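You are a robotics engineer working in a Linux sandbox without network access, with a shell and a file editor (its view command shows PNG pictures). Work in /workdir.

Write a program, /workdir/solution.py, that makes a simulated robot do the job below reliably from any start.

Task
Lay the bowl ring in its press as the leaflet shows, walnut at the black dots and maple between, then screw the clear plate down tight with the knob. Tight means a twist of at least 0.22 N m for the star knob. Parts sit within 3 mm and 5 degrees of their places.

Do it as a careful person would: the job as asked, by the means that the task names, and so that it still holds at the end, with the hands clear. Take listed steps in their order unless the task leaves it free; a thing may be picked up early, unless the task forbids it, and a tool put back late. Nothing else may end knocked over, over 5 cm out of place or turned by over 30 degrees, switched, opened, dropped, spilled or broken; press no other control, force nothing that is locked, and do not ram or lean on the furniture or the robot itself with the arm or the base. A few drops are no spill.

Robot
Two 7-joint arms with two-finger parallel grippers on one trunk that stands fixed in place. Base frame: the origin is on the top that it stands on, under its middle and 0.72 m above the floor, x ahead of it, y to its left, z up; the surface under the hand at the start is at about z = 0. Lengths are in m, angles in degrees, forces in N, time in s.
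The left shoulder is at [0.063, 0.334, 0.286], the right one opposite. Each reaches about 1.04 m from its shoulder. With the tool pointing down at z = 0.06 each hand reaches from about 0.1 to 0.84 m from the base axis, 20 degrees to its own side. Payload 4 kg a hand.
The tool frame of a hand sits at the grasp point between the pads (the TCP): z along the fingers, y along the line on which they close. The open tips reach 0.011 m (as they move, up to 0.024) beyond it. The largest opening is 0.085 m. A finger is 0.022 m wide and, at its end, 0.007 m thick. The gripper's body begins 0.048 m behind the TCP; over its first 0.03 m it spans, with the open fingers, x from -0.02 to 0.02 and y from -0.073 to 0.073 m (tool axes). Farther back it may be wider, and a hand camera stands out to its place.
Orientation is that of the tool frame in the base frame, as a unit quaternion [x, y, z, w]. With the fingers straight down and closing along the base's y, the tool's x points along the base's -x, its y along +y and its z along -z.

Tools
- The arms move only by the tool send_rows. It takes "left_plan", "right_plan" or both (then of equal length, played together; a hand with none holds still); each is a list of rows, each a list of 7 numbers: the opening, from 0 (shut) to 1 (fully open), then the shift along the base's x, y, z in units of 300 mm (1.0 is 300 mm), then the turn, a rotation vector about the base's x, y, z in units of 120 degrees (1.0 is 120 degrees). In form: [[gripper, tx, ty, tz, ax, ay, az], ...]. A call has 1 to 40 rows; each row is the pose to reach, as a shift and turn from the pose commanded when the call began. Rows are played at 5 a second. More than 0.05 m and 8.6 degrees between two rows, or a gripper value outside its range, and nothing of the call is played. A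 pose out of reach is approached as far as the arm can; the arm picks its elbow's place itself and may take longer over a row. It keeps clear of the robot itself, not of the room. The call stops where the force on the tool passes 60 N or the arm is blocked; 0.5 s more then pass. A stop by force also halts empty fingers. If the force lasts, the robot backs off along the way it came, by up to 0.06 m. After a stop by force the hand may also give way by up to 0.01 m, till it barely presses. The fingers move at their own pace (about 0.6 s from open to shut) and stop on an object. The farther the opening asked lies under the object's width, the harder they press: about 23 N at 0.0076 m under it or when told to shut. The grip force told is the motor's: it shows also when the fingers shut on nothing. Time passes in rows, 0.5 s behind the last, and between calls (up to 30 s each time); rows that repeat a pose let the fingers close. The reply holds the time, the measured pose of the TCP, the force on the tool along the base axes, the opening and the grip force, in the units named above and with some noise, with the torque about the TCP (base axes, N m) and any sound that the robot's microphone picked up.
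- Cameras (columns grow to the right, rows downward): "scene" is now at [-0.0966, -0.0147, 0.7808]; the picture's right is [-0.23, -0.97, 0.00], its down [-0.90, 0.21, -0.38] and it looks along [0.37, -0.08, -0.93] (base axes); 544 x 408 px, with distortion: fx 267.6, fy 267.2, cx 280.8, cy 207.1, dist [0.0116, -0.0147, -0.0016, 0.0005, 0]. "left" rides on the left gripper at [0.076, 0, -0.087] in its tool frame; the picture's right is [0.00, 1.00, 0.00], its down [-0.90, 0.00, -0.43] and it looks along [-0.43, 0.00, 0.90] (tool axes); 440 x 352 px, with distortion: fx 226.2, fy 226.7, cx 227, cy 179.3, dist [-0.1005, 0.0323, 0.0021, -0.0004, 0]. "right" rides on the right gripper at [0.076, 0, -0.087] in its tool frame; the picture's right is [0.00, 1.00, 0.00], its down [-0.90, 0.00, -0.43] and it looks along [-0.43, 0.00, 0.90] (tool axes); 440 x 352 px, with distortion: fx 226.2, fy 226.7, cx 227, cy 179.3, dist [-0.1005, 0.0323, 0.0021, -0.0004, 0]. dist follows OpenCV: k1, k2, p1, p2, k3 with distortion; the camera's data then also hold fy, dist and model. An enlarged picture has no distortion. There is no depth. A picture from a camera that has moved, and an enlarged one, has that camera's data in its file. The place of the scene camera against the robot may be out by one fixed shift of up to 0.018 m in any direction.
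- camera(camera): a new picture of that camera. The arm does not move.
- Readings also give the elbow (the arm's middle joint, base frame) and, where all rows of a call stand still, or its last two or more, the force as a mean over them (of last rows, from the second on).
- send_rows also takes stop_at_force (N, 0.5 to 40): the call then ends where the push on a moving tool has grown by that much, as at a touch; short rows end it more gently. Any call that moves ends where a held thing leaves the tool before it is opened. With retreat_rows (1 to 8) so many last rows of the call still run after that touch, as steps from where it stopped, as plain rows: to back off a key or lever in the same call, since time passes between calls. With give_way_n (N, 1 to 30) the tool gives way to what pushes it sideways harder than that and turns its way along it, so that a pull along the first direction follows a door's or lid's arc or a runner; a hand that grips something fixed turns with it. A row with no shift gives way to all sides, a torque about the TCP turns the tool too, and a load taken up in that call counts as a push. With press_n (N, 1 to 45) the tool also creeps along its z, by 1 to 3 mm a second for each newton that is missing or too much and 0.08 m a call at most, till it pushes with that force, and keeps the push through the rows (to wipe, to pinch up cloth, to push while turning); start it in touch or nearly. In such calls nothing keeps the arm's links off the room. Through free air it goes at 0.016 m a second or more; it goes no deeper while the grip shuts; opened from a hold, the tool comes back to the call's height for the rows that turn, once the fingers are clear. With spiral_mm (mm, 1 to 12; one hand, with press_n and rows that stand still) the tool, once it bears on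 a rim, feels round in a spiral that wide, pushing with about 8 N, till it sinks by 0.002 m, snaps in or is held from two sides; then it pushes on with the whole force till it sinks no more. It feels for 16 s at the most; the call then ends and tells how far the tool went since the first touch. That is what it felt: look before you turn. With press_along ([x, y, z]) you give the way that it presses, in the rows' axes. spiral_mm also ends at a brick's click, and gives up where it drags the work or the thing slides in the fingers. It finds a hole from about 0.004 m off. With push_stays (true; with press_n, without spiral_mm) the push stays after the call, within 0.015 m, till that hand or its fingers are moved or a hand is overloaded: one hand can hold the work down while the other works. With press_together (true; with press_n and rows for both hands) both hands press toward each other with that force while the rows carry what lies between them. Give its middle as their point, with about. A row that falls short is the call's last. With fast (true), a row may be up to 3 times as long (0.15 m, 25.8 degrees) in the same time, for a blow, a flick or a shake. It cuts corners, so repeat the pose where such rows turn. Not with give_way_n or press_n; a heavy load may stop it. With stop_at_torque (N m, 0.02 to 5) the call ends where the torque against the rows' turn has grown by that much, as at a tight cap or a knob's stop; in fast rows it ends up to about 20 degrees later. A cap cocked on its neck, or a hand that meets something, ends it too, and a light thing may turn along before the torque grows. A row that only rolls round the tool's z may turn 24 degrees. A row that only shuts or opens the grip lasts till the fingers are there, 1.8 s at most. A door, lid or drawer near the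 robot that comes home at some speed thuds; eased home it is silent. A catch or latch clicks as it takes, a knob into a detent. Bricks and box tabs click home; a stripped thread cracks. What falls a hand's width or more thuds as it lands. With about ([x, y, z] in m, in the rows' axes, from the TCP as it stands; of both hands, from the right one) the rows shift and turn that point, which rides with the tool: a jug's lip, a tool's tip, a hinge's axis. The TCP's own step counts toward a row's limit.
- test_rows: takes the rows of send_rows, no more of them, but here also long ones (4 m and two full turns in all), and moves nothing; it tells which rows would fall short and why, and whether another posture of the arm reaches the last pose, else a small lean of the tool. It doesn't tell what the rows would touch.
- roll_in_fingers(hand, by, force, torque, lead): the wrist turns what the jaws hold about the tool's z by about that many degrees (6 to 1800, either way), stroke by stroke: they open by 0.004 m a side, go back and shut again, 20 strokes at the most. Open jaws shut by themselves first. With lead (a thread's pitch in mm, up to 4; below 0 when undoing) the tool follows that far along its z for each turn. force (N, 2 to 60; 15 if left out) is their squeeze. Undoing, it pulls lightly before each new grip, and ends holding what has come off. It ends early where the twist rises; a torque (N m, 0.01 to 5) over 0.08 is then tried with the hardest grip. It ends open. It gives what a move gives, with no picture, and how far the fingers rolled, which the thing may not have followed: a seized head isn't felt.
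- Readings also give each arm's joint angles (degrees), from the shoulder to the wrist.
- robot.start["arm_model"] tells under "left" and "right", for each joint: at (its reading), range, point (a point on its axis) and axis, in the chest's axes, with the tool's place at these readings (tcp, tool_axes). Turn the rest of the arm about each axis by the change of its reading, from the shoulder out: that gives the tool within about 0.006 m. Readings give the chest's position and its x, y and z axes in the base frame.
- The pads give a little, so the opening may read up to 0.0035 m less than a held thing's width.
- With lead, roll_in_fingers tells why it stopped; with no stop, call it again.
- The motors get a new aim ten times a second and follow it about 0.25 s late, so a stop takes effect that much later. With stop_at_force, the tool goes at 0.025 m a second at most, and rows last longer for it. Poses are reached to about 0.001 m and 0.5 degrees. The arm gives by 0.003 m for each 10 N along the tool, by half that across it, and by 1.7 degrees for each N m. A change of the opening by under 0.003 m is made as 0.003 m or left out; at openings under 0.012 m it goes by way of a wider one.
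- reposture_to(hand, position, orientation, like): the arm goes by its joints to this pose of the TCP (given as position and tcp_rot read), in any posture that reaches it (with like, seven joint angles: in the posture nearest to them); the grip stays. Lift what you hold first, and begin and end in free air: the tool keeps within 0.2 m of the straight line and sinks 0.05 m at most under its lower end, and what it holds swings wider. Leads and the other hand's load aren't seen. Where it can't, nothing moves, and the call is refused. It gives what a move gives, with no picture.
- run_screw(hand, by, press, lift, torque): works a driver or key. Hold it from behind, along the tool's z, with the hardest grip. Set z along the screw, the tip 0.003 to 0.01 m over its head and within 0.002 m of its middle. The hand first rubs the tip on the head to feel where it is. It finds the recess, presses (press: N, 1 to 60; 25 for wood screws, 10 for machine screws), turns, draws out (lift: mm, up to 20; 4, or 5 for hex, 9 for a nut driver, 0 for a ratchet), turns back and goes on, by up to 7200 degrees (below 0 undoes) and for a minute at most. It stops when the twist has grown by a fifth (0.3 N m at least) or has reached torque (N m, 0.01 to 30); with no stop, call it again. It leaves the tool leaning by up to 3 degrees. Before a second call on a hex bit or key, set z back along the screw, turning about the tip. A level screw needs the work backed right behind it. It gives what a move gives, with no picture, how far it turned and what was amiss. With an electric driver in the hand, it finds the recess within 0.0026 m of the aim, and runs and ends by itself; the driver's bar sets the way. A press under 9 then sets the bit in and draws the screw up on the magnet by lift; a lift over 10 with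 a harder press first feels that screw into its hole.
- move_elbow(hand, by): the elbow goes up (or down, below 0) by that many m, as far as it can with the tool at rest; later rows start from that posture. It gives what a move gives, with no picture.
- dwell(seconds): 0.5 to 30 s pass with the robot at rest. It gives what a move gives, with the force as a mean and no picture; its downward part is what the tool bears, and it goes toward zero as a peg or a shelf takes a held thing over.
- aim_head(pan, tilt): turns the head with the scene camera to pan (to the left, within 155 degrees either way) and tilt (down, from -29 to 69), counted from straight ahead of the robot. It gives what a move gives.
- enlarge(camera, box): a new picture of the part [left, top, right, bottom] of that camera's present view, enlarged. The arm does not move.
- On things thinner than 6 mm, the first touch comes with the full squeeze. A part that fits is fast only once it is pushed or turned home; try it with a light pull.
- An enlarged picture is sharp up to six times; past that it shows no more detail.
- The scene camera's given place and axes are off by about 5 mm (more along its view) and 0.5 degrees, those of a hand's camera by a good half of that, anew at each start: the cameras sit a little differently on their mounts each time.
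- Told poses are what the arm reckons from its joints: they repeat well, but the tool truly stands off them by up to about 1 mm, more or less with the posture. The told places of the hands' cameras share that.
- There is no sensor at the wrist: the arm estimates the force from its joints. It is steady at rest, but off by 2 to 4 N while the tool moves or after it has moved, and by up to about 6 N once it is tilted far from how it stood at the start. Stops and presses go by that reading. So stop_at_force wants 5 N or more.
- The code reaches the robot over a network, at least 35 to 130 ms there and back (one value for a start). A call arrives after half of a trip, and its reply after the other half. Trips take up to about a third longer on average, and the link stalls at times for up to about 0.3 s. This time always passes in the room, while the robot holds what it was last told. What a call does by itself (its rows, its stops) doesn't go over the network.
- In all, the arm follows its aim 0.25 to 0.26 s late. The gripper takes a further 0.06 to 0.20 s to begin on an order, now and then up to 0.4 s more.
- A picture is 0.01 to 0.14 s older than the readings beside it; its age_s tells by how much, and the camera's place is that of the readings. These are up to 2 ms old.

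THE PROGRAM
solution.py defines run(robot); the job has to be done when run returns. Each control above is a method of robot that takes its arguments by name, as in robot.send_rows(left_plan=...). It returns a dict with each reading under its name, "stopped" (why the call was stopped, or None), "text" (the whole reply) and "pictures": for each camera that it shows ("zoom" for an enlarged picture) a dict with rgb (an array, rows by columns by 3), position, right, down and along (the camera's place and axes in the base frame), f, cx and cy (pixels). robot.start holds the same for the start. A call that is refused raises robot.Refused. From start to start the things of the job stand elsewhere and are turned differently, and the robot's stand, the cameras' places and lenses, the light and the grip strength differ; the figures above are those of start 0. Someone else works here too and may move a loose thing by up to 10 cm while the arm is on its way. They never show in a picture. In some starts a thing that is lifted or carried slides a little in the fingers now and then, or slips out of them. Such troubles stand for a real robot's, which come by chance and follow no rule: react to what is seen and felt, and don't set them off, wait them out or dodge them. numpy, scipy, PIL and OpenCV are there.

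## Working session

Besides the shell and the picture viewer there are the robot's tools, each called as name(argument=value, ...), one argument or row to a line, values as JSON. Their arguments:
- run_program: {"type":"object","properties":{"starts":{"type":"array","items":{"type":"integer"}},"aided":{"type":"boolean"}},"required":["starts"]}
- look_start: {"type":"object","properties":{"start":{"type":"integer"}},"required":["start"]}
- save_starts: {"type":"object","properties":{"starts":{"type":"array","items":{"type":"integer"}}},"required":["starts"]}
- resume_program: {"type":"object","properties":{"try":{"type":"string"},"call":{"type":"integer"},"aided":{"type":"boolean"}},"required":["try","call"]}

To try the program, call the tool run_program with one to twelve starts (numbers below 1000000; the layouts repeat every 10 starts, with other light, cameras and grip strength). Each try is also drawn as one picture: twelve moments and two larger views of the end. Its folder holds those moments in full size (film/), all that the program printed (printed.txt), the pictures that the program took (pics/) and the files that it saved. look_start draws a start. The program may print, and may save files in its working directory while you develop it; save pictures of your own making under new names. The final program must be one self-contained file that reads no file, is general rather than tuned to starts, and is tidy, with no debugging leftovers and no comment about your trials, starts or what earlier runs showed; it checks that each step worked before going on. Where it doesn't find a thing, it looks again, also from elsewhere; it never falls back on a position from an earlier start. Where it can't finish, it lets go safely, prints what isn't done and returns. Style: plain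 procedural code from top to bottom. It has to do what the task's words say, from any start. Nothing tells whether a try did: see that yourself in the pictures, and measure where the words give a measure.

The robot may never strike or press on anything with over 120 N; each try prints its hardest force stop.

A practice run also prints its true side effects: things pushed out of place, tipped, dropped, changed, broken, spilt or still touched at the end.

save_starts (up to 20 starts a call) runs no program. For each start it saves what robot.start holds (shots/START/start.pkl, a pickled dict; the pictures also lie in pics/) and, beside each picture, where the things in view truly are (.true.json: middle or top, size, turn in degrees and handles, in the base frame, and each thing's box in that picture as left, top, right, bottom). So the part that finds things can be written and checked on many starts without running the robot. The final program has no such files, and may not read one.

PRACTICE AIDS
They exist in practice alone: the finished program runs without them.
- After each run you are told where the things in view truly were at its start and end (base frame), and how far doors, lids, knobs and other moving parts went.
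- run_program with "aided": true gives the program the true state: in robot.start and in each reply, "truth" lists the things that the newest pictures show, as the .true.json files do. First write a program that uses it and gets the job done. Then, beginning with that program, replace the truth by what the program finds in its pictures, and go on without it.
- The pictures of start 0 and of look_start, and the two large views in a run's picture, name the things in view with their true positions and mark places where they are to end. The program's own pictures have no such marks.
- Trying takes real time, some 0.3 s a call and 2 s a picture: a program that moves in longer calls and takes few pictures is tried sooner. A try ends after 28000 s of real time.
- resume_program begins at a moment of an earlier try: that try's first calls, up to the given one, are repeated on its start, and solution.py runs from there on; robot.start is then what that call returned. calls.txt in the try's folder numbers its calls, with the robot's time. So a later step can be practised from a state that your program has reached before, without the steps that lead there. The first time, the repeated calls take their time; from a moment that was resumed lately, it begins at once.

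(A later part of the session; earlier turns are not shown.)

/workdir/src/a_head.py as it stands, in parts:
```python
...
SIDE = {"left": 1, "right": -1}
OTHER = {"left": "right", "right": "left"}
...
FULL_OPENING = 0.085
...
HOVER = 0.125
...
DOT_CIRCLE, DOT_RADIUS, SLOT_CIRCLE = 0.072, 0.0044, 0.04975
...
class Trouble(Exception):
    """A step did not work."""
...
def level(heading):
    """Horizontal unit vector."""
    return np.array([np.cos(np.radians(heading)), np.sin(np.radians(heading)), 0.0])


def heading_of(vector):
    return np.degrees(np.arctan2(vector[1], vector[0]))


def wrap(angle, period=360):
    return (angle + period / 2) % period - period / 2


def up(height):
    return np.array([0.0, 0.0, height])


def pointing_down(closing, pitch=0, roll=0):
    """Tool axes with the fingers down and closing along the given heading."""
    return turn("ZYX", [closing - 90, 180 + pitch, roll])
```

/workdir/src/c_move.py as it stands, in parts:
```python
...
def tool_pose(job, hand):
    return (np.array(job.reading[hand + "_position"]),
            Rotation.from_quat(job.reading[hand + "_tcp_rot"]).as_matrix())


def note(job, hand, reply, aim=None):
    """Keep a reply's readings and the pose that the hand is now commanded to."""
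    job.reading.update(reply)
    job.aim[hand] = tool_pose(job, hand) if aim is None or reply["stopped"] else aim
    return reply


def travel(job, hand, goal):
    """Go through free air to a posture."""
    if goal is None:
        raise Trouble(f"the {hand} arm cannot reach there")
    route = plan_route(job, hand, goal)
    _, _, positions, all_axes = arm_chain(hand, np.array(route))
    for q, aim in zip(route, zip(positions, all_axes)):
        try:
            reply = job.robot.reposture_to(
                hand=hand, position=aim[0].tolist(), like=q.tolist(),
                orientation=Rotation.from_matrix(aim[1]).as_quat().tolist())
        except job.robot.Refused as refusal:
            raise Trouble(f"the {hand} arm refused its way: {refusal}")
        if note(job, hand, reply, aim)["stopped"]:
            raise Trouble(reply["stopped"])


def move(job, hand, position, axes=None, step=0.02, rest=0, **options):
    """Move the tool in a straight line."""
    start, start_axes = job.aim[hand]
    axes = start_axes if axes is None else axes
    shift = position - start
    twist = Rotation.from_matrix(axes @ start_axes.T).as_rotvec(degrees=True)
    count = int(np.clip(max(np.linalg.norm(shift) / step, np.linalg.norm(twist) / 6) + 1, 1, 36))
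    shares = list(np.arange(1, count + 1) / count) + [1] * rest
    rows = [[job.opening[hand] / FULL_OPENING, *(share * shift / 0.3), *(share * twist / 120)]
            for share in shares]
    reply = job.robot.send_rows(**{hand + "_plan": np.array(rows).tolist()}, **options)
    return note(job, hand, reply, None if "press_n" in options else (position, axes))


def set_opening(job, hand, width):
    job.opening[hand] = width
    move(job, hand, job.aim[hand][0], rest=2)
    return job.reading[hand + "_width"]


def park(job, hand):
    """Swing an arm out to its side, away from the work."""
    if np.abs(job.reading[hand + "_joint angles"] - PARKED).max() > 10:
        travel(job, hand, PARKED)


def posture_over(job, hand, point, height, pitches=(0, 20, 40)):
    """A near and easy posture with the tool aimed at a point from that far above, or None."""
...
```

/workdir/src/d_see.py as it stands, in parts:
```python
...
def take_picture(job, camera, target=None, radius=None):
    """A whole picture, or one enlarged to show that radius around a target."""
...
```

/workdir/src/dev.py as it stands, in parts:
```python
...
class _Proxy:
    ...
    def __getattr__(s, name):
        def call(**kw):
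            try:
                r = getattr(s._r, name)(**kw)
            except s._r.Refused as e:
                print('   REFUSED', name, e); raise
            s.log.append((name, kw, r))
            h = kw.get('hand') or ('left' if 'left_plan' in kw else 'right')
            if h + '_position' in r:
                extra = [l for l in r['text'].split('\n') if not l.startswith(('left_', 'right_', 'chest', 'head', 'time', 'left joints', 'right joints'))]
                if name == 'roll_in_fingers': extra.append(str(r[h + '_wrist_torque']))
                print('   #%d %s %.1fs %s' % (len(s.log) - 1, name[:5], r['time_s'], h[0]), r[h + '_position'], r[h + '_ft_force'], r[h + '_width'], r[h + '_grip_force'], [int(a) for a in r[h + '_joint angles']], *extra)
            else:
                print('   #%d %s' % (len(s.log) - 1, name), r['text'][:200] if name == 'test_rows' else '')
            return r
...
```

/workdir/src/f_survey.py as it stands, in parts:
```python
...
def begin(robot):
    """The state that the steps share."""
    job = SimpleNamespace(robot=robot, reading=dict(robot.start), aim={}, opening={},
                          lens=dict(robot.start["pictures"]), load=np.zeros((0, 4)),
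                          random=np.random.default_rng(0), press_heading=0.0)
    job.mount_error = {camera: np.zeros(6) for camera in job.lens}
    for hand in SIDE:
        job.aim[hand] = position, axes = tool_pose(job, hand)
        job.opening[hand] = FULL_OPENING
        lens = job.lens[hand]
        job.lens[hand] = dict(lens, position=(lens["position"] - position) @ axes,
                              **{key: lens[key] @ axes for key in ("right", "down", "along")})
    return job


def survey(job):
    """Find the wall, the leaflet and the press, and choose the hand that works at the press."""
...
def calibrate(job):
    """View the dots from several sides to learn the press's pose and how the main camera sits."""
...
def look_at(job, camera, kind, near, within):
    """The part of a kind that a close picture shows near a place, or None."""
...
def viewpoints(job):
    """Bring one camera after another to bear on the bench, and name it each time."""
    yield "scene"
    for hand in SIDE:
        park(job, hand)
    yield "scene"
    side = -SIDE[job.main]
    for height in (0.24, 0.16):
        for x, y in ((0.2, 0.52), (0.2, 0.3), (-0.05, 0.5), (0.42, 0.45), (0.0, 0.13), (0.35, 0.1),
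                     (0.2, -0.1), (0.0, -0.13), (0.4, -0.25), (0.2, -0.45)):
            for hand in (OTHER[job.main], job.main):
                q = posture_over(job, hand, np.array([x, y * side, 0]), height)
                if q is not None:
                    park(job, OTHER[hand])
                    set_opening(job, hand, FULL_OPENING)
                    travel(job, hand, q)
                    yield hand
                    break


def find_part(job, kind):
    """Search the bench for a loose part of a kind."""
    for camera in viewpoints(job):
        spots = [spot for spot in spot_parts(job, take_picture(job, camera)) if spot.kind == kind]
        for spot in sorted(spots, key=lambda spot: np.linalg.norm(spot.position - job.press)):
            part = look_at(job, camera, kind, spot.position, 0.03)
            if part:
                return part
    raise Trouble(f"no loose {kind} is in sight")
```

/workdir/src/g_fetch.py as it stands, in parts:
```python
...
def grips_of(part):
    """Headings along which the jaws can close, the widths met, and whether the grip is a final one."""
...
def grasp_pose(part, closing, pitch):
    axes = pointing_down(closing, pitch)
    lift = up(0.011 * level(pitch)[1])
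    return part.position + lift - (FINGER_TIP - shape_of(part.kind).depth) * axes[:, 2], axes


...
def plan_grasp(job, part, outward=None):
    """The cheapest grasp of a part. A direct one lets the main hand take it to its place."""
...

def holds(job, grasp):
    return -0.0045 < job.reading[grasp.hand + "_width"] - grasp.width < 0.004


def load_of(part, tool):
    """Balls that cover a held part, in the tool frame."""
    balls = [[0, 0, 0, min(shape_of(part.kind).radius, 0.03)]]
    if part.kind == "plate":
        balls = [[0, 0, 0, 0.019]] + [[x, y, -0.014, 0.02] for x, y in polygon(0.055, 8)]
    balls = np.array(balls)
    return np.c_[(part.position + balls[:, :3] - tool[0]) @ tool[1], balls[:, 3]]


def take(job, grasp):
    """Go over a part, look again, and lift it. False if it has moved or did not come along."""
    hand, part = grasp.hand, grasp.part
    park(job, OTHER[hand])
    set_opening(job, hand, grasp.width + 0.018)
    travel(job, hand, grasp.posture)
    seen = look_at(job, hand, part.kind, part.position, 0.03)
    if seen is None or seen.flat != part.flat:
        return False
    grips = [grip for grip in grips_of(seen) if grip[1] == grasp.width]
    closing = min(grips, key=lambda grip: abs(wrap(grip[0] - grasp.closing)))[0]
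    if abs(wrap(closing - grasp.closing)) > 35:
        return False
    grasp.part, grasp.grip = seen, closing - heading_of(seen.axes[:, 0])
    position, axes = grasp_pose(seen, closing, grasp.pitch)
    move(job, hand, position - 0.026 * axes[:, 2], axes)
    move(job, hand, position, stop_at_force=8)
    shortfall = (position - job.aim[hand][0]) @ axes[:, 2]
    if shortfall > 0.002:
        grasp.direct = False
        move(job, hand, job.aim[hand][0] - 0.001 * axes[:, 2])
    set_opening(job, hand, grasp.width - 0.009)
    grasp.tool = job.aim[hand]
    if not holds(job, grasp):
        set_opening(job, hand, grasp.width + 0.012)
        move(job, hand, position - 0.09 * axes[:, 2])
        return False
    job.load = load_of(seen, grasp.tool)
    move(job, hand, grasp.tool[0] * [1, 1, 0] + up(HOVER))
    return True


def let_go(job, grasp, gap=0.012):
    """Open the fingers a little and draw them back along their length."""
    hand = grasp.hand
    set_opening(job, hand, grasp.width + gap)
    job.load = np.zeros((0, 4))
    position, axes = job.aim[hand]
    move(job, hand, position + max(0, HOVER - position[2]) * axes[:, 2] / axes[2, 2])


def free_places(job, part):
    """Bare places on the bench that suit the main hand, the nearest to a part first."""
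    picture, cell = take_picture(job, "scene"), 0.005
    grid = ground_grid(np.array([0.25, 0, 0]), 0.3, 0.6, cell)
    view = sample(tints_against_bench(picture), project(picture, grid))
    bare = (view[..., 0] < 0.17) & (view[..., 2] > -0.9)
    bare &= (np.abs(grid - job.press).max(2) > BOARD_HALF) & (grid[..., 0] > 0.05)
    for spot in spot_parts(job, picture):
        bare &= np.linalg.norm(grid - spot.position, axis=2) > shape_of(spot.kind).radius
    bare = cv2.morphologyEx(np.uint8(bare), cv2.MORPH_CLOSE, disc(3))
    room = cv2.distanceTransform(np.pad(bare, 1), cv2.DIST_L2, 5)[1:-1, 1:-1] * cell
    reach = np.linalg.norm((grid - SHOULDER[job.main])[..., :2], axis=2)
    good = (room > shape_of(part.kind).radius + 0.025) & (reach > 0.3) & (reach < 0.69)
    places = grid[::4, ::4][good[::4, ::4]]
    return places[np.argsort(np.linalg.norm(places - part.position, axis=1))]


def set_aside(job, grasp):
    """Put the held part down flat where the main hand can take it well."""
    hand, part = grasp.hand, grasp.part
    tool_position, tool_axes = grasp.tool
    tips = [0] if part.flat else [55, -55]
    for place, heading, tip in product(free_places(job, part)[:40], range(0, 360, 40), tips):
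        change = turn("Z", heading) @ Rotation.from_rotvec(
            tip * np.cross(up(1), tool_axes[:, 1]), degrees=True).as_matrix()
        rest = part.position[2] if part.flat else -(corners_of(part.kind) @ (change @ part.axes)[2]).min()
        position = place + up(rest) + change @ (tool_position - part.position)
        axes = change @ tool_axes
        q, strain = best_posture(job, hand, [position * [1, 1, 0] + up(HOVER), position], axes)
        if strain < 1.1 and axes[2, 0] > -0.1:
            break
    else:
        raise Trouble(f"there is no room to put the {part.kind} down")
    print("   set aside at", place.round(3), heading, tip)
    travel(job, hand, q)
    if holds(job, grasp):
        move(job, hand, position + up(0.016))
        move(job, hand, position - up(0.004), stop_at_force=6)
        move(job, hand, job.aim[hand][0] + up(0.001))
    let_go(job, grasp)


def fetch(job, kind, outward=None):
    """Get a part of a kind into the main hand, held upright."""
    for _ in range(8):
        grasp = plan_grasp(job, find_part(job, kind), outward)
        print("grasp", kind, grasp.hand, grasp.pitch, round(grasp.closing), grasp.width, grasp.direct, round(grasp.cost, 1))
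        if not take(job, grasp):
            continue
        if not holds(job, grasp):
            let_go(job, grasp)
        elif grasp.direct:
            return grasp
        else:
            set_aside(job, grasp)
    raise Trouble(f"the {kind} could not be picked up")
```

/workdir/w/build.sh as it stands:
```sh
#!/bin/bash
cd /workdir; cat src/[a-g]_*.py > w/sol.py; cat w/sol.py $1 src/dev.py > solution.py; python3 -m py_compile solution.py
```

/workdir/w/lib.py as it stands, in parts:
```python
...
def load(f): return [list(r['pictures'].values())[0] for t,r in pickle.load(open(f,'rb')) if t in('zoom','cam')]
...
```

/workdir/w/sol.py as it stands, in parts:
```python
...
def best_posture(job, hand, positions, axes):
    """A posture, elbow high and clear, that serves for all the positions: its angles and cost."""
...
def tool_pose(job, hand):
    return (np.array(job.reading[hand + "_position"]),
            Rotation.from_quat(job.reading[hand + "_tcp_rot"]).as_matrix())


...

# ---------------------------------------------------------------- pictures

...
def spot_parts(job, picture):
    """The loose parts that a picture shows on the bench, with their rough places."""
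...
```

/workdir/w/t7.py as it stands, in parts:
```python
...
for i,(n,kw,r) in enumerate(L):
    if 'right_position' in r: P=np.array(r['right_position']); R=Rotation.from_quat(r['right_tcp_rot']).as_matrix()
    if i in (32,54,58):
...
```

View /workdir/runs/011_start7/film.png

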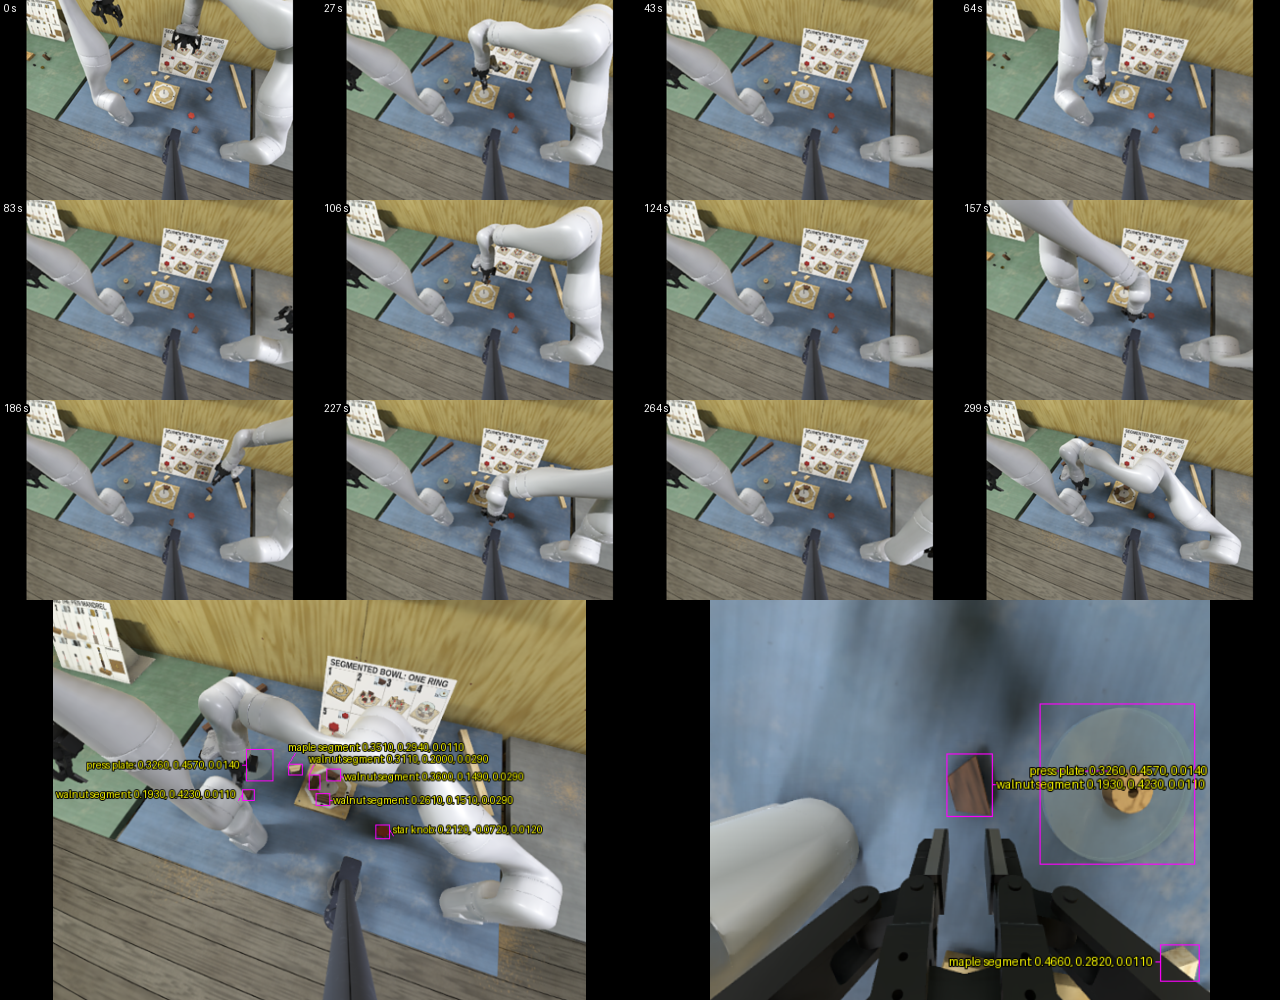

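```bash
cd /workdir; python3 - <<'E'
def sub(f,a,b):
    s=open(f).read(); assert s.count(a)==1,(f,a,s.count(a)); open(f,'w').write(s.replace(a,b))
def cut(f,a,b,new):
    s=open(f).read(); i=s.index(a); j=s.index(b,i) if b else len(s); open(f,'w').write(s[:i]+new+s[j:])
f='src/c_move.py'
cut(f,'def note','def travel','''def command(job, hand, control, aim=None, **arguments):
    """Call a control that moves a hand; keep the readings and the pose that it now aims at."""
    try:
        reply = getattr(job.robot, control)(**arguments)
    except job.robot.Refused as refusal:
        raise Trouble(f"the {hand} arm refused: {refusal}")
    job.reading.update(reply)
    stopped = reply["stopped"]
    job.aim[hand] = tool_pose(job, hand) if aim is None or stopped else aim
    guarded = any(key.startswith(("stop_at", "press_n", "torque")) for key in arguments)
    if stopped and ("left the tool" in stopped or not guarded):
        raise Trouble(stopped)
    return reply


''')
cut(f,'''        try:
            reply = job.robot.reposture_to''','def move','''        command(job, hand, "reposture_to", aim, position=aim[0].tolist(), like=q.tolist(),
                orientation=Rotation.from_matrix(aim[1]).as_quat().tolist())


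''')
sub(f,'''        reply = getattr(job.robot, control)(**arguments)''','''        reply = getattr(job.robot, control)(**arguments)''')
sub(f,'''def command(job, hand, control, aim=None, **arguments):
    """Call a control that moves a hand; keep the readings and the pose that it now aims at."""
    try:''','''def command(job, hand, control, aim=None, **arguments):
    """Call a control that moves a hand; keep the readings and the pose that it now aims at."""
    if control != "send_rows":
        arguments["hand"] = hand
    try:''')
cut(f,'''    reply = job.robot.send_rows''','def set_opening','''    options[hand + "_plan"] = np.array(rows).tolist()
    aim = None if "press_n" in options else (position, axes)
    return command(job, hand, "send_rows", aim, **options)


''')
f='src/f_survey.py'
sub(f,"random=np.random.default_rng(0), press_heading=0.0)","random=np.random.default_rng(0), press_heading=0.0, seen=[], held=None)")
sub(f,'''    yield "scene"
    for hand in SIDE:''','''    for hand in SIDE:''')
cut(f,'def find_part',None,'''def remember(job, part):
    job.seen = [old for old in job.seen if np.linalg.norm(old.position - part.position) > 0.025]
    job.seen.append(part)


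def find_part(job, kind):
    """A loose part of a kind: one seen earlier on, else the first that a search turns up."""
    search = viewpoints(job)
    while not any(part.kind == kind for part in job.seen):
        camera = next(search, None)
        if camera is None:
            raise Trouble(f"no loose {kind} is in sight")
        for spot in spot_parts(job, take_picture(job, camera)):
            known = any(np.linalg.norm(old.position - spot.position) < 0.02 for old in job.seen)
            part = None if known else look_at(job, camera, spot.kind, spot.position, 0.03)
            if part:
                remember(job, part)
    distances = [np.linalg.norm(part.position - job.press) if part.kind == kind else np.inf
                 for part in job.seen]
    return job.seen.pop(int(np.argmin(distances)))


''')
f='src/g_fetch.py'
cut(f,'def holds','def load_of','''def holds(job):
    return -0.0045 < job.reading[job.held.hand + "_width"] - job.held.width < 0.004


''')
cut(f,'def take(','def free_places','''def take(job, grasp):
    """Go over a part, look at it again, grip it and lift it."""
    hand, part = grasp.hand, grasp.part
    park(job, OTHER[hand])
    set_opening(job, hand, grasp.width + 0.018)
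    travel(job, hand, grasp.posture)
    seen = look_at(job, hand, part.kind, part.position, 0.03)
    if seen is None:
        raise Trouble(f"the {part.kind} is no longer there")
    closings = [grip[0] for grip in grips_of(seen)
                if grip[1] == grasp.width and abs(wrap(grip[0] - grasp.closing)) < 35]
    if not closings:
        remember(job, seen)
        raise Trouble(f"the {part.kind} lies differently now")
    closing = min(closings, key=lambda heading: abs(wrap(heading - grasp.closing)))
    grasp.part, grasp.grip = seen, closing - heading_of(seen.axes[:, 0])
    position, axes = grasp_pose(seen, closing, grasp.pitch)
    move(job, hand, position - 0.026 * axes[:, 2], axes)
    move(job, hand, position, stop_at_force=8)
    if (position - job.aim[hand][0]) @ axes[:, 2] > 0.002:
        grasp.direct = False
        move(job, hand, job.aim[hand][0] - 0.001 * axes[:, 2])
    job.held, grasp.tool = grasp, job.aim[hand]
    set_opening(job, hand, grasp.width - 0.009)
    if holds(job):
        job.load = load_of(seen, grasp.tool)
        move(job, hand, grasp.tool[0] * [1, 1, 0] + up(HOVER))
    if not holds(job):
        raise Trouble(f"the {part.kind} did not come along")


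def back_off(job, hand):
    """Draw the fingers back along their length to a safe height."""
    position, axes = job.aim[hand]
    if position[2] < HOVER - 0.005:
        move(job, hand, position + (HOVER - position[2]) * axes[:, 2] / axes[2, 2])


def let_go(job, gap=0.012):
    hand, width = job.held.hand, max(job.held.width, job.reading[job.held.hand + "_width"])
    job.held, job.load = None, np.zeros((0, 4))
    set_opening(job, hand, min(width + gap, FULL_OPENING))
    back_off(job, hand)


''')
sub(f,'''def set_aside(job, grasp):
    """Put the held part down flat where the main hand can take it well."""
    hand, part = grasp.hand, grasp.part
    tool_position, tool_axes = grasp.tool
''','''def set_aside(job):
    """Put the held part down flat where the main hand can take it well."""
    hand, part, (tool_position, tool_axes) = job.held.hand, job.held.part, job.held.tool
''')
cut(f,'''    if holds(job, grasp):
        move(job, hand, position + up(0.016))''',None,'''    move(job, hand, position + up(0.016))
    move(job, hand, position - up(0.004), stop_at_force=6)
    let_go(job)
    if part.flat:
        remember(job, SimpleNamespace(kind=part.kind, position=place + up(rest), flat=True,
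                                      axes=change @ part.axes, clutter=np.zeros((0, 3))))


def fetch(job, kind, outward=None):
    """Get a part of a kind into the main hand, held upright."""
    for _ in range(4):
        grasp = plan_grasp(job, find_part(job, kind), outward)
        print("grasp", kind, grasp.hand, grasp.pitch, round(grasp.closing), grasp.width, grasp.direct, round(grasp.cost, 1))
        take(job, grasp)
        if grasp.direct:
            return
        set_aside(job)
    raise Trouble(f"no good grip on the {kind} was found")


def free_hands(job):
    """After a mishap: put down what is still held, and bring the hands up."""
    if job.held and holds(job):
        position = job.aim[job.held.hand][0]
        move(job, job.held.hand, position + up(max(0, HOVER - position[2])))
        set_aside(job)
    elif job.held:
        let_go(job)
    for hand in SIDE:
        back_off(job, hand)


def insist(job, step, *arguments):
    """Try a step till it works, within reason."""
    for tries_left in reversed(range(8)):
        try:
            free_hands(job)
            return step(job, *arguments)
        except Trouble as trouble:
            print("TROUBLE", trouble)
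            if not tries_left:
                raise


''')
E
cat > src/x2.py <<'E'
def inhand(job):
    p, a = job.aim[job.main]
    return take_picture(job, job.main, p + 0.023 * a[:, 2], 0.045)

def lay_segment(job, kind, outward):
    fetch(job, kind, outward)
    hand, slot, axes = job.main, job.press + SLOT_CIRCLE * level(outward), pointing_down(outward + job.held.grip)
    inhand(job)
    travel(job, hand, best_posture(job, hand, slot + up(HOVER), axes)[0])
    move(job, hand, slot + up(0.08), axes)
    inhand(job)
    move(job, hand, slot + up(0.048), stop_at_force=10)
    print("seat", job.aim[hand][0][2], job.reading[hand + "_ft_force"])
    if job.aim[hand][0][2] > 0.0555:
        inhand(job)
        raise Trouble("no seat")
    let_go(job, 0.006)
    take_picture(job, hand, job.press + up(0.03), 0.09)

def plate(job):
    hand = job.main
    fetch(job, "plate"); inhand(job)
    travel(job, hand, posture_over(job, hand, job.press, HOVER, [0])); inhand(job)
    move(job, hand, job.press + up(HOVER))
    move(job, hand, job.press + up(0.074), stop_at_force=10); inhand(job)
    print("plate", job.aim[hand][0])
    if job.aim[hand][0][2] > 0.1:
        p = job.aim[hand][0]
        move(job, hand, p, rest=3, press_n=10, spiral_mm=4)
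        move(job, hand, job.aim[hand][0] * [1, 1, 0] + up(0.074), stop_at_force=10)
    let_go(job); take_picture(job, hand, job.press + up(0.03), 0.09)

def knob(job):
    hand = job.main
    fetch(job, "knob"); inhand(job)
    travel(job, hand, posture_over(job, hand, job.press, HOVER, [0])); inhand(job)
    move(job, hand, job.press + up(HOVER))
    move(job, hand, job.press + up(0.095), stop_at_force=6); inhand(job)
    for k in range(2):
        r = command(job, hand, "roll_in_fingers", by=1800, force=15, torque=0.3, lead=1.25)
        inhand(job)
        if 'twist' in r['text']: break
    let_go(job, 0.02); take_picture(job, hand, job.press + up(0.03), 0.09)

def run(robot):
    job = begin(robot)
    survey(job)
    calibrate(job)
    for k in range(4): insist(job, lay_segment, "walnut", job.press_heading + 90 * k)
    for k in range(4): insist(job, lay_segment, "maple", job.press_heading + 90 * k + 45)
    insist(job, plate); insist(job, knob)
    park(job, job.main); take_picture(job, "scene", job.press, 0.12)
E
w/build.sh src/x2.py
```

```text
(no output)
```

run_program(
  starts=[7,4],
  aided=true,
)

```text
start 7: the program crashed; ended at 236 s after 125 calls; force stops 0; side effects: br walnut1 is still touched; picture: runs/012_start7/film.png
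truly, at the start (base frame, m): walnut segment middle [0.274, 0.35, 0.011], turned 169.0 degrees; maple segment middle [0.458, 0.178, 0.011], turned 149.0 degrees; walnut segment middle [0.126, -0.122, 0.011], turned -17.0 degrees; maple segment middle [0.466, 0.282, 0.011], turned -75.0 degrees; maple segment middle [0.379, -0.165, 0.011], turned -23.0 degrees; walnut segment middle [0.455, -0.162, 0.011], turned 59.0 degrees; maple segment middle [0.351, 0.294, 0.011], turned -61.0 degrees; press plate middle [0.326, 0.457, 0.014], turned -89.0 degrees; star knob middle [0.212, -0.072, 0.012], turned 29.0 degrees; bowl ring leaflet middle [0.608, 0.053, 0.133], turned -88.0 degrees; long walnut strip middle [0.57, 0.65, 0.011], turned -22.0 degrees
truly, at the end (base frame, m): walnut segment middle [0.272, 0.352, 0.1], turned -180.0 degrees; maple segment middle [0.458, 0.178, 0.011], turned 149.0 degrees; walnut segment middle [0.36, 0.149, 0.029], turned -90.0 degrees; maple segment middle [0.466, 0.282, 0.011], turned -75.0 degrees; walnut segment middle [0.182, 0.436, 0.011], turned -75.0 degrees; maple segment middle [0.379, -0.165, 0.011], turned -23.0 degrees; walnut segment middle [0.311, 0.2, 0.029], turned 0.0 degrees; maple segment middle [0.351, 0.294, 0.011], turned -61.0 degrees; press plate middle [0.326, 0.457, 0.014], turned -89.0 degrees; star knob middle [0.212, -0.072, 0.012], turned 29.0 degrees; long walnut strip middle [0.57, 0.65, 0.011], turned -22.0 degrees; bowl ring leaflet middle [0.608, 0.053, 0.133], turned -88.0 degrees
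UBLE the left arm refused: it found no way there; nothing moved
   #114 send_ 234.7s l [0.2763, 0.3521, 0.125] [-1.8, -1.1, 2.3] 0.0281 25.7 [23, 17, 34, 132, -10, 46, -161]
   #115 camera 
   set aside at [0.27 0.32 0.  ] 0 0
   REFUSED reposture_to it found no way there; nothing moved
TROUBLE the left arm refused: it found no way there; nothing moved
   #116 send_ 235.9s l [0.2763, 0.3521, 0.125] [-1.8, -1.1, 2.3] 0.0281 24.7 [23, 17, 34, 132, -10, 46, -161]
   #117 camera 
   set aside at [0.27 0.32 0.  ] 0 0
   REFUSED reposture_to it found no way there; nothing moved
TROUBLE the left arm refused: it found no way there; nothing moved
real 245
Traceback (most recent call last):
  File "solution.py", line 254, in command
    reply = getattr(job.robot, control)(**arguments)
  File "solution.py", line 1079, in call
    r = getattr(s._r, name)(**kw)
Refused: it found no way there; nothing moved

During handling of the above exception, another exception occurred:

Traceback (most recent call last):
  File "solution.py", line 1095, in run
    _run(p)
    ~~~~^^^
  File "solution.py", line 1065, in run
    for k in range(4): insist(job, lay_segment, "walnut", job.press_heading + 90 * k)
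                       ~~~~~~^^^^^^^^^^^^^^^^^^^^^^^^^^^^^^^^^^^^^^^^^^^^^^^^^^^^^^^^
  File "solution.py", line 1009, in insist
    free_hands(job)
    ~~~~~~~~~~^^^^^
  File "solution.py", line 998, in free_hands
    set_aside(job)
    ~~~~~~~~~^^^^^
  File "solution.py", line 972, in set_aside
    travel(job, hand, q)
    ~~~~~~^^^^^^^^^^^^^^
  File "solution.py", line 273, in travel
    command(job, hand, "reposture_to", aim, position=aim[0].tolist(), like=q.tolist(),
    ~~~~~~~^^^^^^^^^^^^^^^^^^^^^^^^^^^^^^^^^^^^^^^^^^^^^^^^^^^^^^^^^^^^^^^^^^^^^^^^^^^
  File "solution.py", line 256, in command
    raise Trouble(f"the {hand} arm refused: {refusal}")
<run_path>.Trouble: the left arm refused: it found no way there; nothing moved

start 4: the program crashed; ended at 1473 s after 814 calls; force stops 0; side effects: none; picture: runs/012_start4/film.png
truly, at the start (base frame, m): walnut segment middle [0.249, 0.021, 0.011], turned 83.0 degrees; maple segment middle [0.032, 0.238, 0.011], turned 94.0 degrees; walnut segment middle [0.358, 0.141, 0.011], turned -116.0 degrees; walnut segment middle [0.194, 0.371, 0.011], turned 156.0 degrees; maple segment middle [0.206, -0.058, 0.011], turned -150.0 degrees; walnut segment middle [0.317, -0.208, 0.011], turned -96.0 degrees; maple segment middle [0.298, 0.357, 0.011], turned 119.0 degrees; press plate middle [0.318, 0.475, 0.014], turned -89.0 degrees; star knob middle [0.344, 0.035, 0.012], turned 123.0 degrees; bowl ring leaflet middle [0.528, 0.162, 0.133], turned -81.0 degrees; long walnut strip middle [0.47, 0.65, 0.011], turned -22.0 degrees
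truly, at the end (base frame, m): walnut segment middle [0.26, 0.15, 0.029], turned -90.0 degrees; maple segment middle [0.032, 0.238, 0.011], turned 94.0 degrees; walnut segment middle [0.161, 0.151, 0.029], turned 90.0 degrees; walnut segment middle [0.211, 0.199, 0.031], turned -1.0 degrees; maple segment middle [0.206, -0.058, 0.011], turned -150.0 degrees; walnut segment middle [0.14, 0.092, 0.033], turned -47.0 degrees; maple segment middle [0.298, 0.357, 0.011], turned 119.0 degrees; press plate middle [0.318, 0.475, 0.014], turned -89.0 degrees; star knob middle [0.344, 0.035, 0.012], turned 123.0 degrees; long maple strip middle [0.46, -0.35, 0.011], turned 18.0 degrees; bowl ring leaflet middle [0.528, 0.162, 0.133], turned -81.0 degrees
9, -1, 23, 140, 1, 40, -117]
   #796 camera 
   #797 send_ 1447.8s l [-0.0501, 0.4997, 0.16] [0.5, -0.4, 2.7] 0.0851 0.0 [-99, -1, 23, 140, 1, 40, -117]
   #798 repos 1452.1s l [0.3398, 0.5735, 0.1546] [-0.8, -0.4, 3.0] 0.0851 0.0 [-18, 21, 29, 114, -14, 47, -103]
   #799 repos 1454.6s l [0.4203, 0.4498, 0.16] [-1.0, 0.1, 1.4] 0.0851 0.1 [-16, 20, 3, 111, -1, 48, -70]
   #800 camera 
   #801 send_ 1456.0s l [0.4201, 0.4501, 0.1601] [-1.0, 0.2, 1.4] 0.0851 0.0 [-16, 20, 3, 111, -1, 48, -70]
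   #802 repos 1461.6s l [0.1112, 0.0947, 0.1625] [-0.7, 0.1, 1.1] 0.0851 0.0 [84, 3, 7, 134, 0, 42, -75]
   #803 repos 1463.0s l [-0.0005, 0.1304, 0.1598] [0.1, -0.4, 2.6] 0.0851 0.1 [97, 0, -8, 138, 0, 40, -76]
   #804 camera 
   #805 enlarge 
   look left walnut []
   #806 send_ 1464.5s l [-0.0002, 0.13, 0.1599] [-0.7, -0.7, 1.5] 0.0851 0.0 [97, 0, -8, 138, 0, 40, -76]
   #807 repos 1468.2s l [0.3504, 0.1001, 0.1596] [-1.1, -0.8, 2.6] 0.0851 0.0 [39, 19, 1, 113, 0, 47, -97]
   #808 camera 
   #809 enlarge 
   look left walnut [('walnut', array([0.101, 0.087]))]
   #810 send_ 1469.8s l [0.3502, 0.0998, 0.1599] [-1.1, -0.8, 2.6] 0.0851 0.0 [39, 19, 1, 113, 0, 47, -97]
   #811 repos 1472.0s l [0.1997, -0.1001, 0.1602] [0.9, -0.9, 2.0] 0.0851 0.0 [71, 28, 0, 98, 0, 53, -71]
   #812 camera 
   #813 enlarge 
   look left maple [('maple', array([0.037, 0.214]))]
   #814 enlarge 
   look left walnut [('walnut', array([0.078, 0.045]))]
   located [0.0713 0.0535 0.014 ] -191.6 False 0.53
TROUBLE the walnut lies out of reach
real 1411
Traceback (most recent call last):
  File "solution.py", line 1095, in run
    _run(p)
    ~~~~^^^
  File "solution.py", line 1065, in run
    for k in range(4): insist(job, lay_segment, "walnut", job.press_heading + 90 * k)
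                       ~~~~~~^^^^^^^^^^^^^^^^^^^^^^^^^^^^^^^^^^^^^^^^^^^^^^^^^^^^^^^^
  File "solution.py", line 1010, in insist
    return step(job, *arguments)
  File "solution.py", line 1022, in lay_segment
    fetch(job, kind, outward)
    ~~~~~^^^^^^^^^^^^^^^^^^^^
  File "solution.py", line 984, in fetch
    grasp = plan_grasp(job, find_part(job, kind), outward)
  File "solution.py", line 877, in plan_grasp
    raise Trouble(f"the {part.kind} lies out of reach")
<run_path>.Trouble: the walnut lies out of reach
```

```bash
cd /workdir; cut -c1-150 runs/012_start4/printed.txt | grep -v "enlarge\|camera\|look\|located" | awk '!/^   #/ || /stopped/' | head -40; grep -n -B12 -m1 REFUSED runs/012_start7/printed.txt | cut -c1-200
```

```text
calibrated 4 [ 0.2116  0.1498 -0.2503  0.0004 -0.0028 -0.0008 -0.0029  0.0015  0.0005] 1.42
grasp walnut right 0 173 0.028 True 0.2
   #37 send_ 77.3s r [0.2602, 0.1497, 0.0521] [-0.6, 0.5, -1.0] 0.0281 25.7 [66, 45, 0, 90, 1, 45, 21] stopped in row 2 (right hand): the force on the
seat 0.0521 [-0.6, 0.5, -1.0]
grasp walnut right 0 -26 0.028 True 0.2
TROUBLE the walnut did not come along
grasp walnut right 13 66 0.028 False 5.4
   set aside at [0.21 0.34 0.  ] 0 0
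   #59 send_ 109.2s r [0.2142, 0.3379, 0.0381] [-0.7, -1.5, -0.3] 0.0281 20.8 [70, 65, -2, 46, -11, 67, 88] stopped in row 1 (right hand): the force o
grasp walnut right 0 -114 0.028 True 0.7
   #73 send_ 145.4s r [0.2109, 0.1999, 0.0558] [-0.1, -2.4, -0.5] 0.0281 25.8 [72, 47, -3, 83, 3, 49, 102] stopped in row 2 (right hand): the force on
seat 0.0558 [-0.1, -2.4, -0.5]
TROUBLE no seat
   set aside at [0.39 0.12 0.  ] 0 0
   #79 send_ 160.0s r [0.3895, 0.1201, 0.035] [-1.1, 1.8, 2.5] 0.0281 25.7 [54, 50, 1, 81, -1, 48, -77] stopped in row 2 (right hand): the force on th
grasp walnut right 0 66 0.028 True 0.1
   #93 send_ 193.2s r [0.2114, 0.1999, 0.0604] [0.4, -0.5, -1.6] 0.0281 21.2 [74, 47, 0, 82, 0, 49, -74] stopped in row 2 (right hand): the force on t
seat 0.0604 [0.4, -0.5, -1.6]
TROUBLE no seat
   set aside at [0.39 0.12 0.  ] 0 0
   #99 send_ 207.2s r [0.3898, 0.1198, 0.0379] [-0.3, 0.2, 0.8] 0.0281 20.7 [52, 50, -2, 81, 2, 48, 99] stopped in row 2 (right hand): the force on th
grasp walnut right 0 65 0.028 True 0.4
   #113 send_ 232.0s r [0.2116, 0.1998, 0.055] [-0.2, -1.1, 0.1] 0.0281 25.9 [74, 47, 0, 83, 0, 48, -73] stopped in row 2 (right hand): the force on t
seat 0.055 [-0.2, -1.1, 0.1]
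grasp walnut right 0 -6 0.028 True 0.2
   #126 repos 262.1s r [0.1543, 0.1416, 0.1248] [0.6, 1.2, 0.6] 0.0187 0.1 [86, 35, 13, 93, -9, 53, -142] stopped (right hand): the held thing left th
TROUBLE stopped (right hand): the held thing left the tool; the commanded pose is now the measured one
grasp walnut right 0 -31 0.028 True 0.0
   #147 send_ 314.9s r [0.1648, 0.153, 0.0777] [-1.8, -0.6, -0.1] 0.0281 20.9 [89, 40, 18, 95, -16, 46, -153] stopped in row 1 (right hand): the force
seat 0.0777 [-1.8, -0.6, -0.1]
TROUBLE no seat
   set aside at [0.21 0.32 0.  ] 0 0
   #154 send_ 327.8s r [0.2101, 0.3201, 0.0351] [0.1, 0.6, 1.1] 0.0281 20.5 [76, 64, -1, 49, 1, 66, -19] stopped in row 2 (right hand): the force on t
grasp walnut right 0 -31 0.028 True 0.3
   #169 send_ 351.2s r [0.1627, 0.1491, 0.0604] [-2.8, 0.2, 1.0] 0.0281 20.2 [89, 42, 18, 96, -17, 43, -152] stopped in row 2 (right hand): the force 
seat 0.0604 [-2.8, 0.2, 1.0]
TROUBLE no seat
   set aside at [0.21 0.32 0.  ] 0 0
   #176 send_ 364.1s r [0.21, 0.3197, 0.0421] [-1.2, 0.9, -1.1] 0.0281 20.3 [76, 63, -1, 48, 1, 67, -18] stopped in row 2 (right hand): the force on t
grasp walnut right 0 -31 0.028 True 0.3
135-grasp walnut left 13 90 0.028 False 6.9
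136-   #96 send_ 211.9s l [0.0599, 0.6929, 0.2677] [-2.4, 0.8, 0.4] 0.0459 0.0 [-86, 9, 4, 103, 0, 66, 1]
137-   #97 repos 220.8s l [0.2976, 0.3579, 0.1237] [-0.4, 0.2, 0.9] 0.0459 0.1 [20, 19, 32, 128, -10, 48, -160]
138-   #98 enlarge 
139-   look left walnut [('walnut', array([0.273, 0.35 ]))]
140-   located [0.2714 0.3518 0.011 ] -179.7 True 0.74
141-   #99 send_ 222.6s l [0.2823, 0.3518, 0.061] [-0.7, 1.2, 2.2] 0.0459 0.1 [15, 28, 27, 134, -19, 33, -153]
142-   #100 send_ 224.3s l [0.2766, 0.352, 0.0358] [-0.5, -0.4, 1.4] 0.0459 0.1 [12, 32, 23, 136, -23, 27, -149]
143-   #101 send_ 225.9s l [0.2765, 0.352, 0.036] [-0.6, -0.5, 1.8] 0.0281 25.5 [12, 32, 23, 136, -23, 27, -149]
144-   #102 send_ 227.6s l [0.2765, 0.3521, 0.1255] [-1.6, -1.2, 2.1] 0.0281 25.2 [23, 17, 34, 132, -10, 46, -161]
145-   #103 camera 
146-   set aside at [0.27 0.32 0.  ] 0 0
147:   REFUSED reposture_to it found no way there; nothing moved
```

View /workdir/runs/012_start4/film.png

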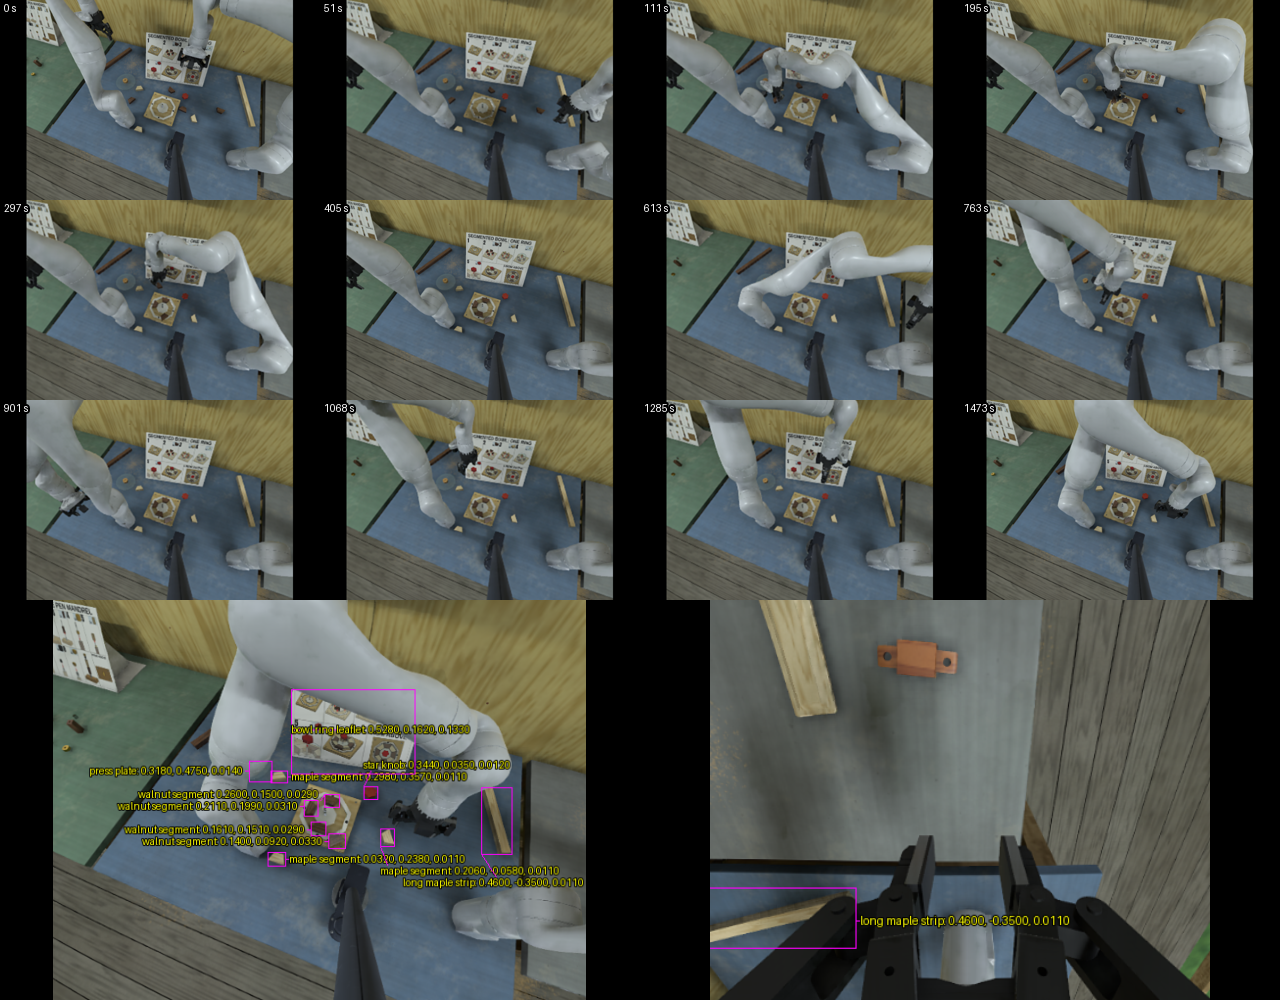

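```bash
cd /workdir; cat > w/ih.py <<'E'
import sys,pickle,json,time; sys.path.insert(0,'w')
from sol import *
np.set_printoptions(precision=1,suppress=True,linewidth=200)
L=pickle.load(open(f'runs/{sys.argv[1]}/log.pkl','rb'))
ims=[]; R={}
for i,(n,kw,r) in enumerate(L):
    if 'right_position' in r: R=r
    if n=='enlarge' and kw['camera']!='scene':
        h=kw['camera']
        if R[h+'_grip_force']>5:
            P=np.array(R[h+'_position']); A=Rotation.from_quat(R[h+'_tcp_rot']).as_matrix()
            tr=r.get('truth') or []
            t=min(tr,key=lambda t:np.linalg.norm(np.array(t['centre'])-P-0.023*A[:,2])) if tr else None
            print(len(ims),i,R['time_s'],P[2],R[h+'_width'],R[h+'_grip_force'],t and ((np.array(t['centre'])-P)@A*1000,t['tilt'],t['name'][:5]))
            im=(255*(r['pictures']['zoom']['rgb']/255)**0.7).astype(np.uint8).copy(); cv2.putText(im,str(i),(5,25),0,0.9,(255,255,0),2)
            ims.append(cv2.resize(im,(264,211)))
ims=ims[:24]
while len(ims)%6: ims.append(ims[0]*0)
cv2.imwrite('w/a.png',np.vstack([np.hstack(ims[k:k+6]) for k in range(0,len(ims),6)])[...,::-1])
E
python3 w/ih.py 012_start4
```

```text
0 33 63.9 0.1251 0.0281 25.7 (array([ 0.6, -0. , 23.1]), 0, 'walnu')
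1 36 74.8 0.0792 0.0281 25.4 (array([ 0.6, -0.5, 22.2]), 0, 'walnu')
2 69 130.9 0.1248 0.0281 25.3 (array([-1.7,  0.1, 22.8]), 0, 'walnu')
3 72 143.2 0.08 0.0281 25.0 (array([-1.1,  0.4, 23. ]), 0, 'walnu')
4 74 145.4 0.0558 0.0281 25.8 (array([-1. ,  0. , 21.8]), 6, 'walnu')
5 89 180.4 0.1252 0.0281 20.5 (array([ 1.9, -0.3, 23.2]), 0, 'walnu')
6 92 191.2 0.0797 0.0281 20.3 (array([ 0.5,  0.4, 26.7]), 1, 'walnu')
7 94 193.2 0.0604 0.0281 21.2 (array([ 0.4, -0. , 26.4]), 3, 'walnu')
8 109 219.0 0.1253 0.0281 25.4 (array([ 1.2, -0.4, 22.3]), 0, 'walnu')
9 112 229.7 0.0797 0.0281 25.7 (array([ 0.4, -0.6, 22.7]), 0, 'walnu')
10 124 250.6 0.1251 0.0281 21.1 (array([-0.4, -0.2, 23.1]), 0, 'walnu')
11 142 302.9 0.1253 0.0281 21.1 (array([ 0.4,  0.3, 23.3]), 0, 'walnu')
12 146 313.5 0.0805 0.0281 20.5 (array([-0.6, -0. , 22.5]), 1, 'walnu')
13 148 314.9 0.0777 0.0281 20.9 (array([ 0.1, -0.2, 21.7]), 7, 'walnu')
14 164 339.5 0.125 0.0281 20.6 (array([-1. , -0.2, 24. ]), 0, 'walnu')
15 168 349.3 0.083 0.0281 20.7 (array([-0.9,  0.1, 26. ]), 2, 'walnu')
16 170 351.2 0.0604 0.0281 20.2 (array([ 0.1, -0.3, 20.4]), 31, 'walnu')
17 186 375.8 0.1253 0.0281 20.8 (array([-0.2,  0.2, 23.3]), 0, 'walnu')
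18 190 384.9 0.0799 0.0281 20.3 (array([-0.1,  0.8, 25.9]), 0, 'walnu')
```

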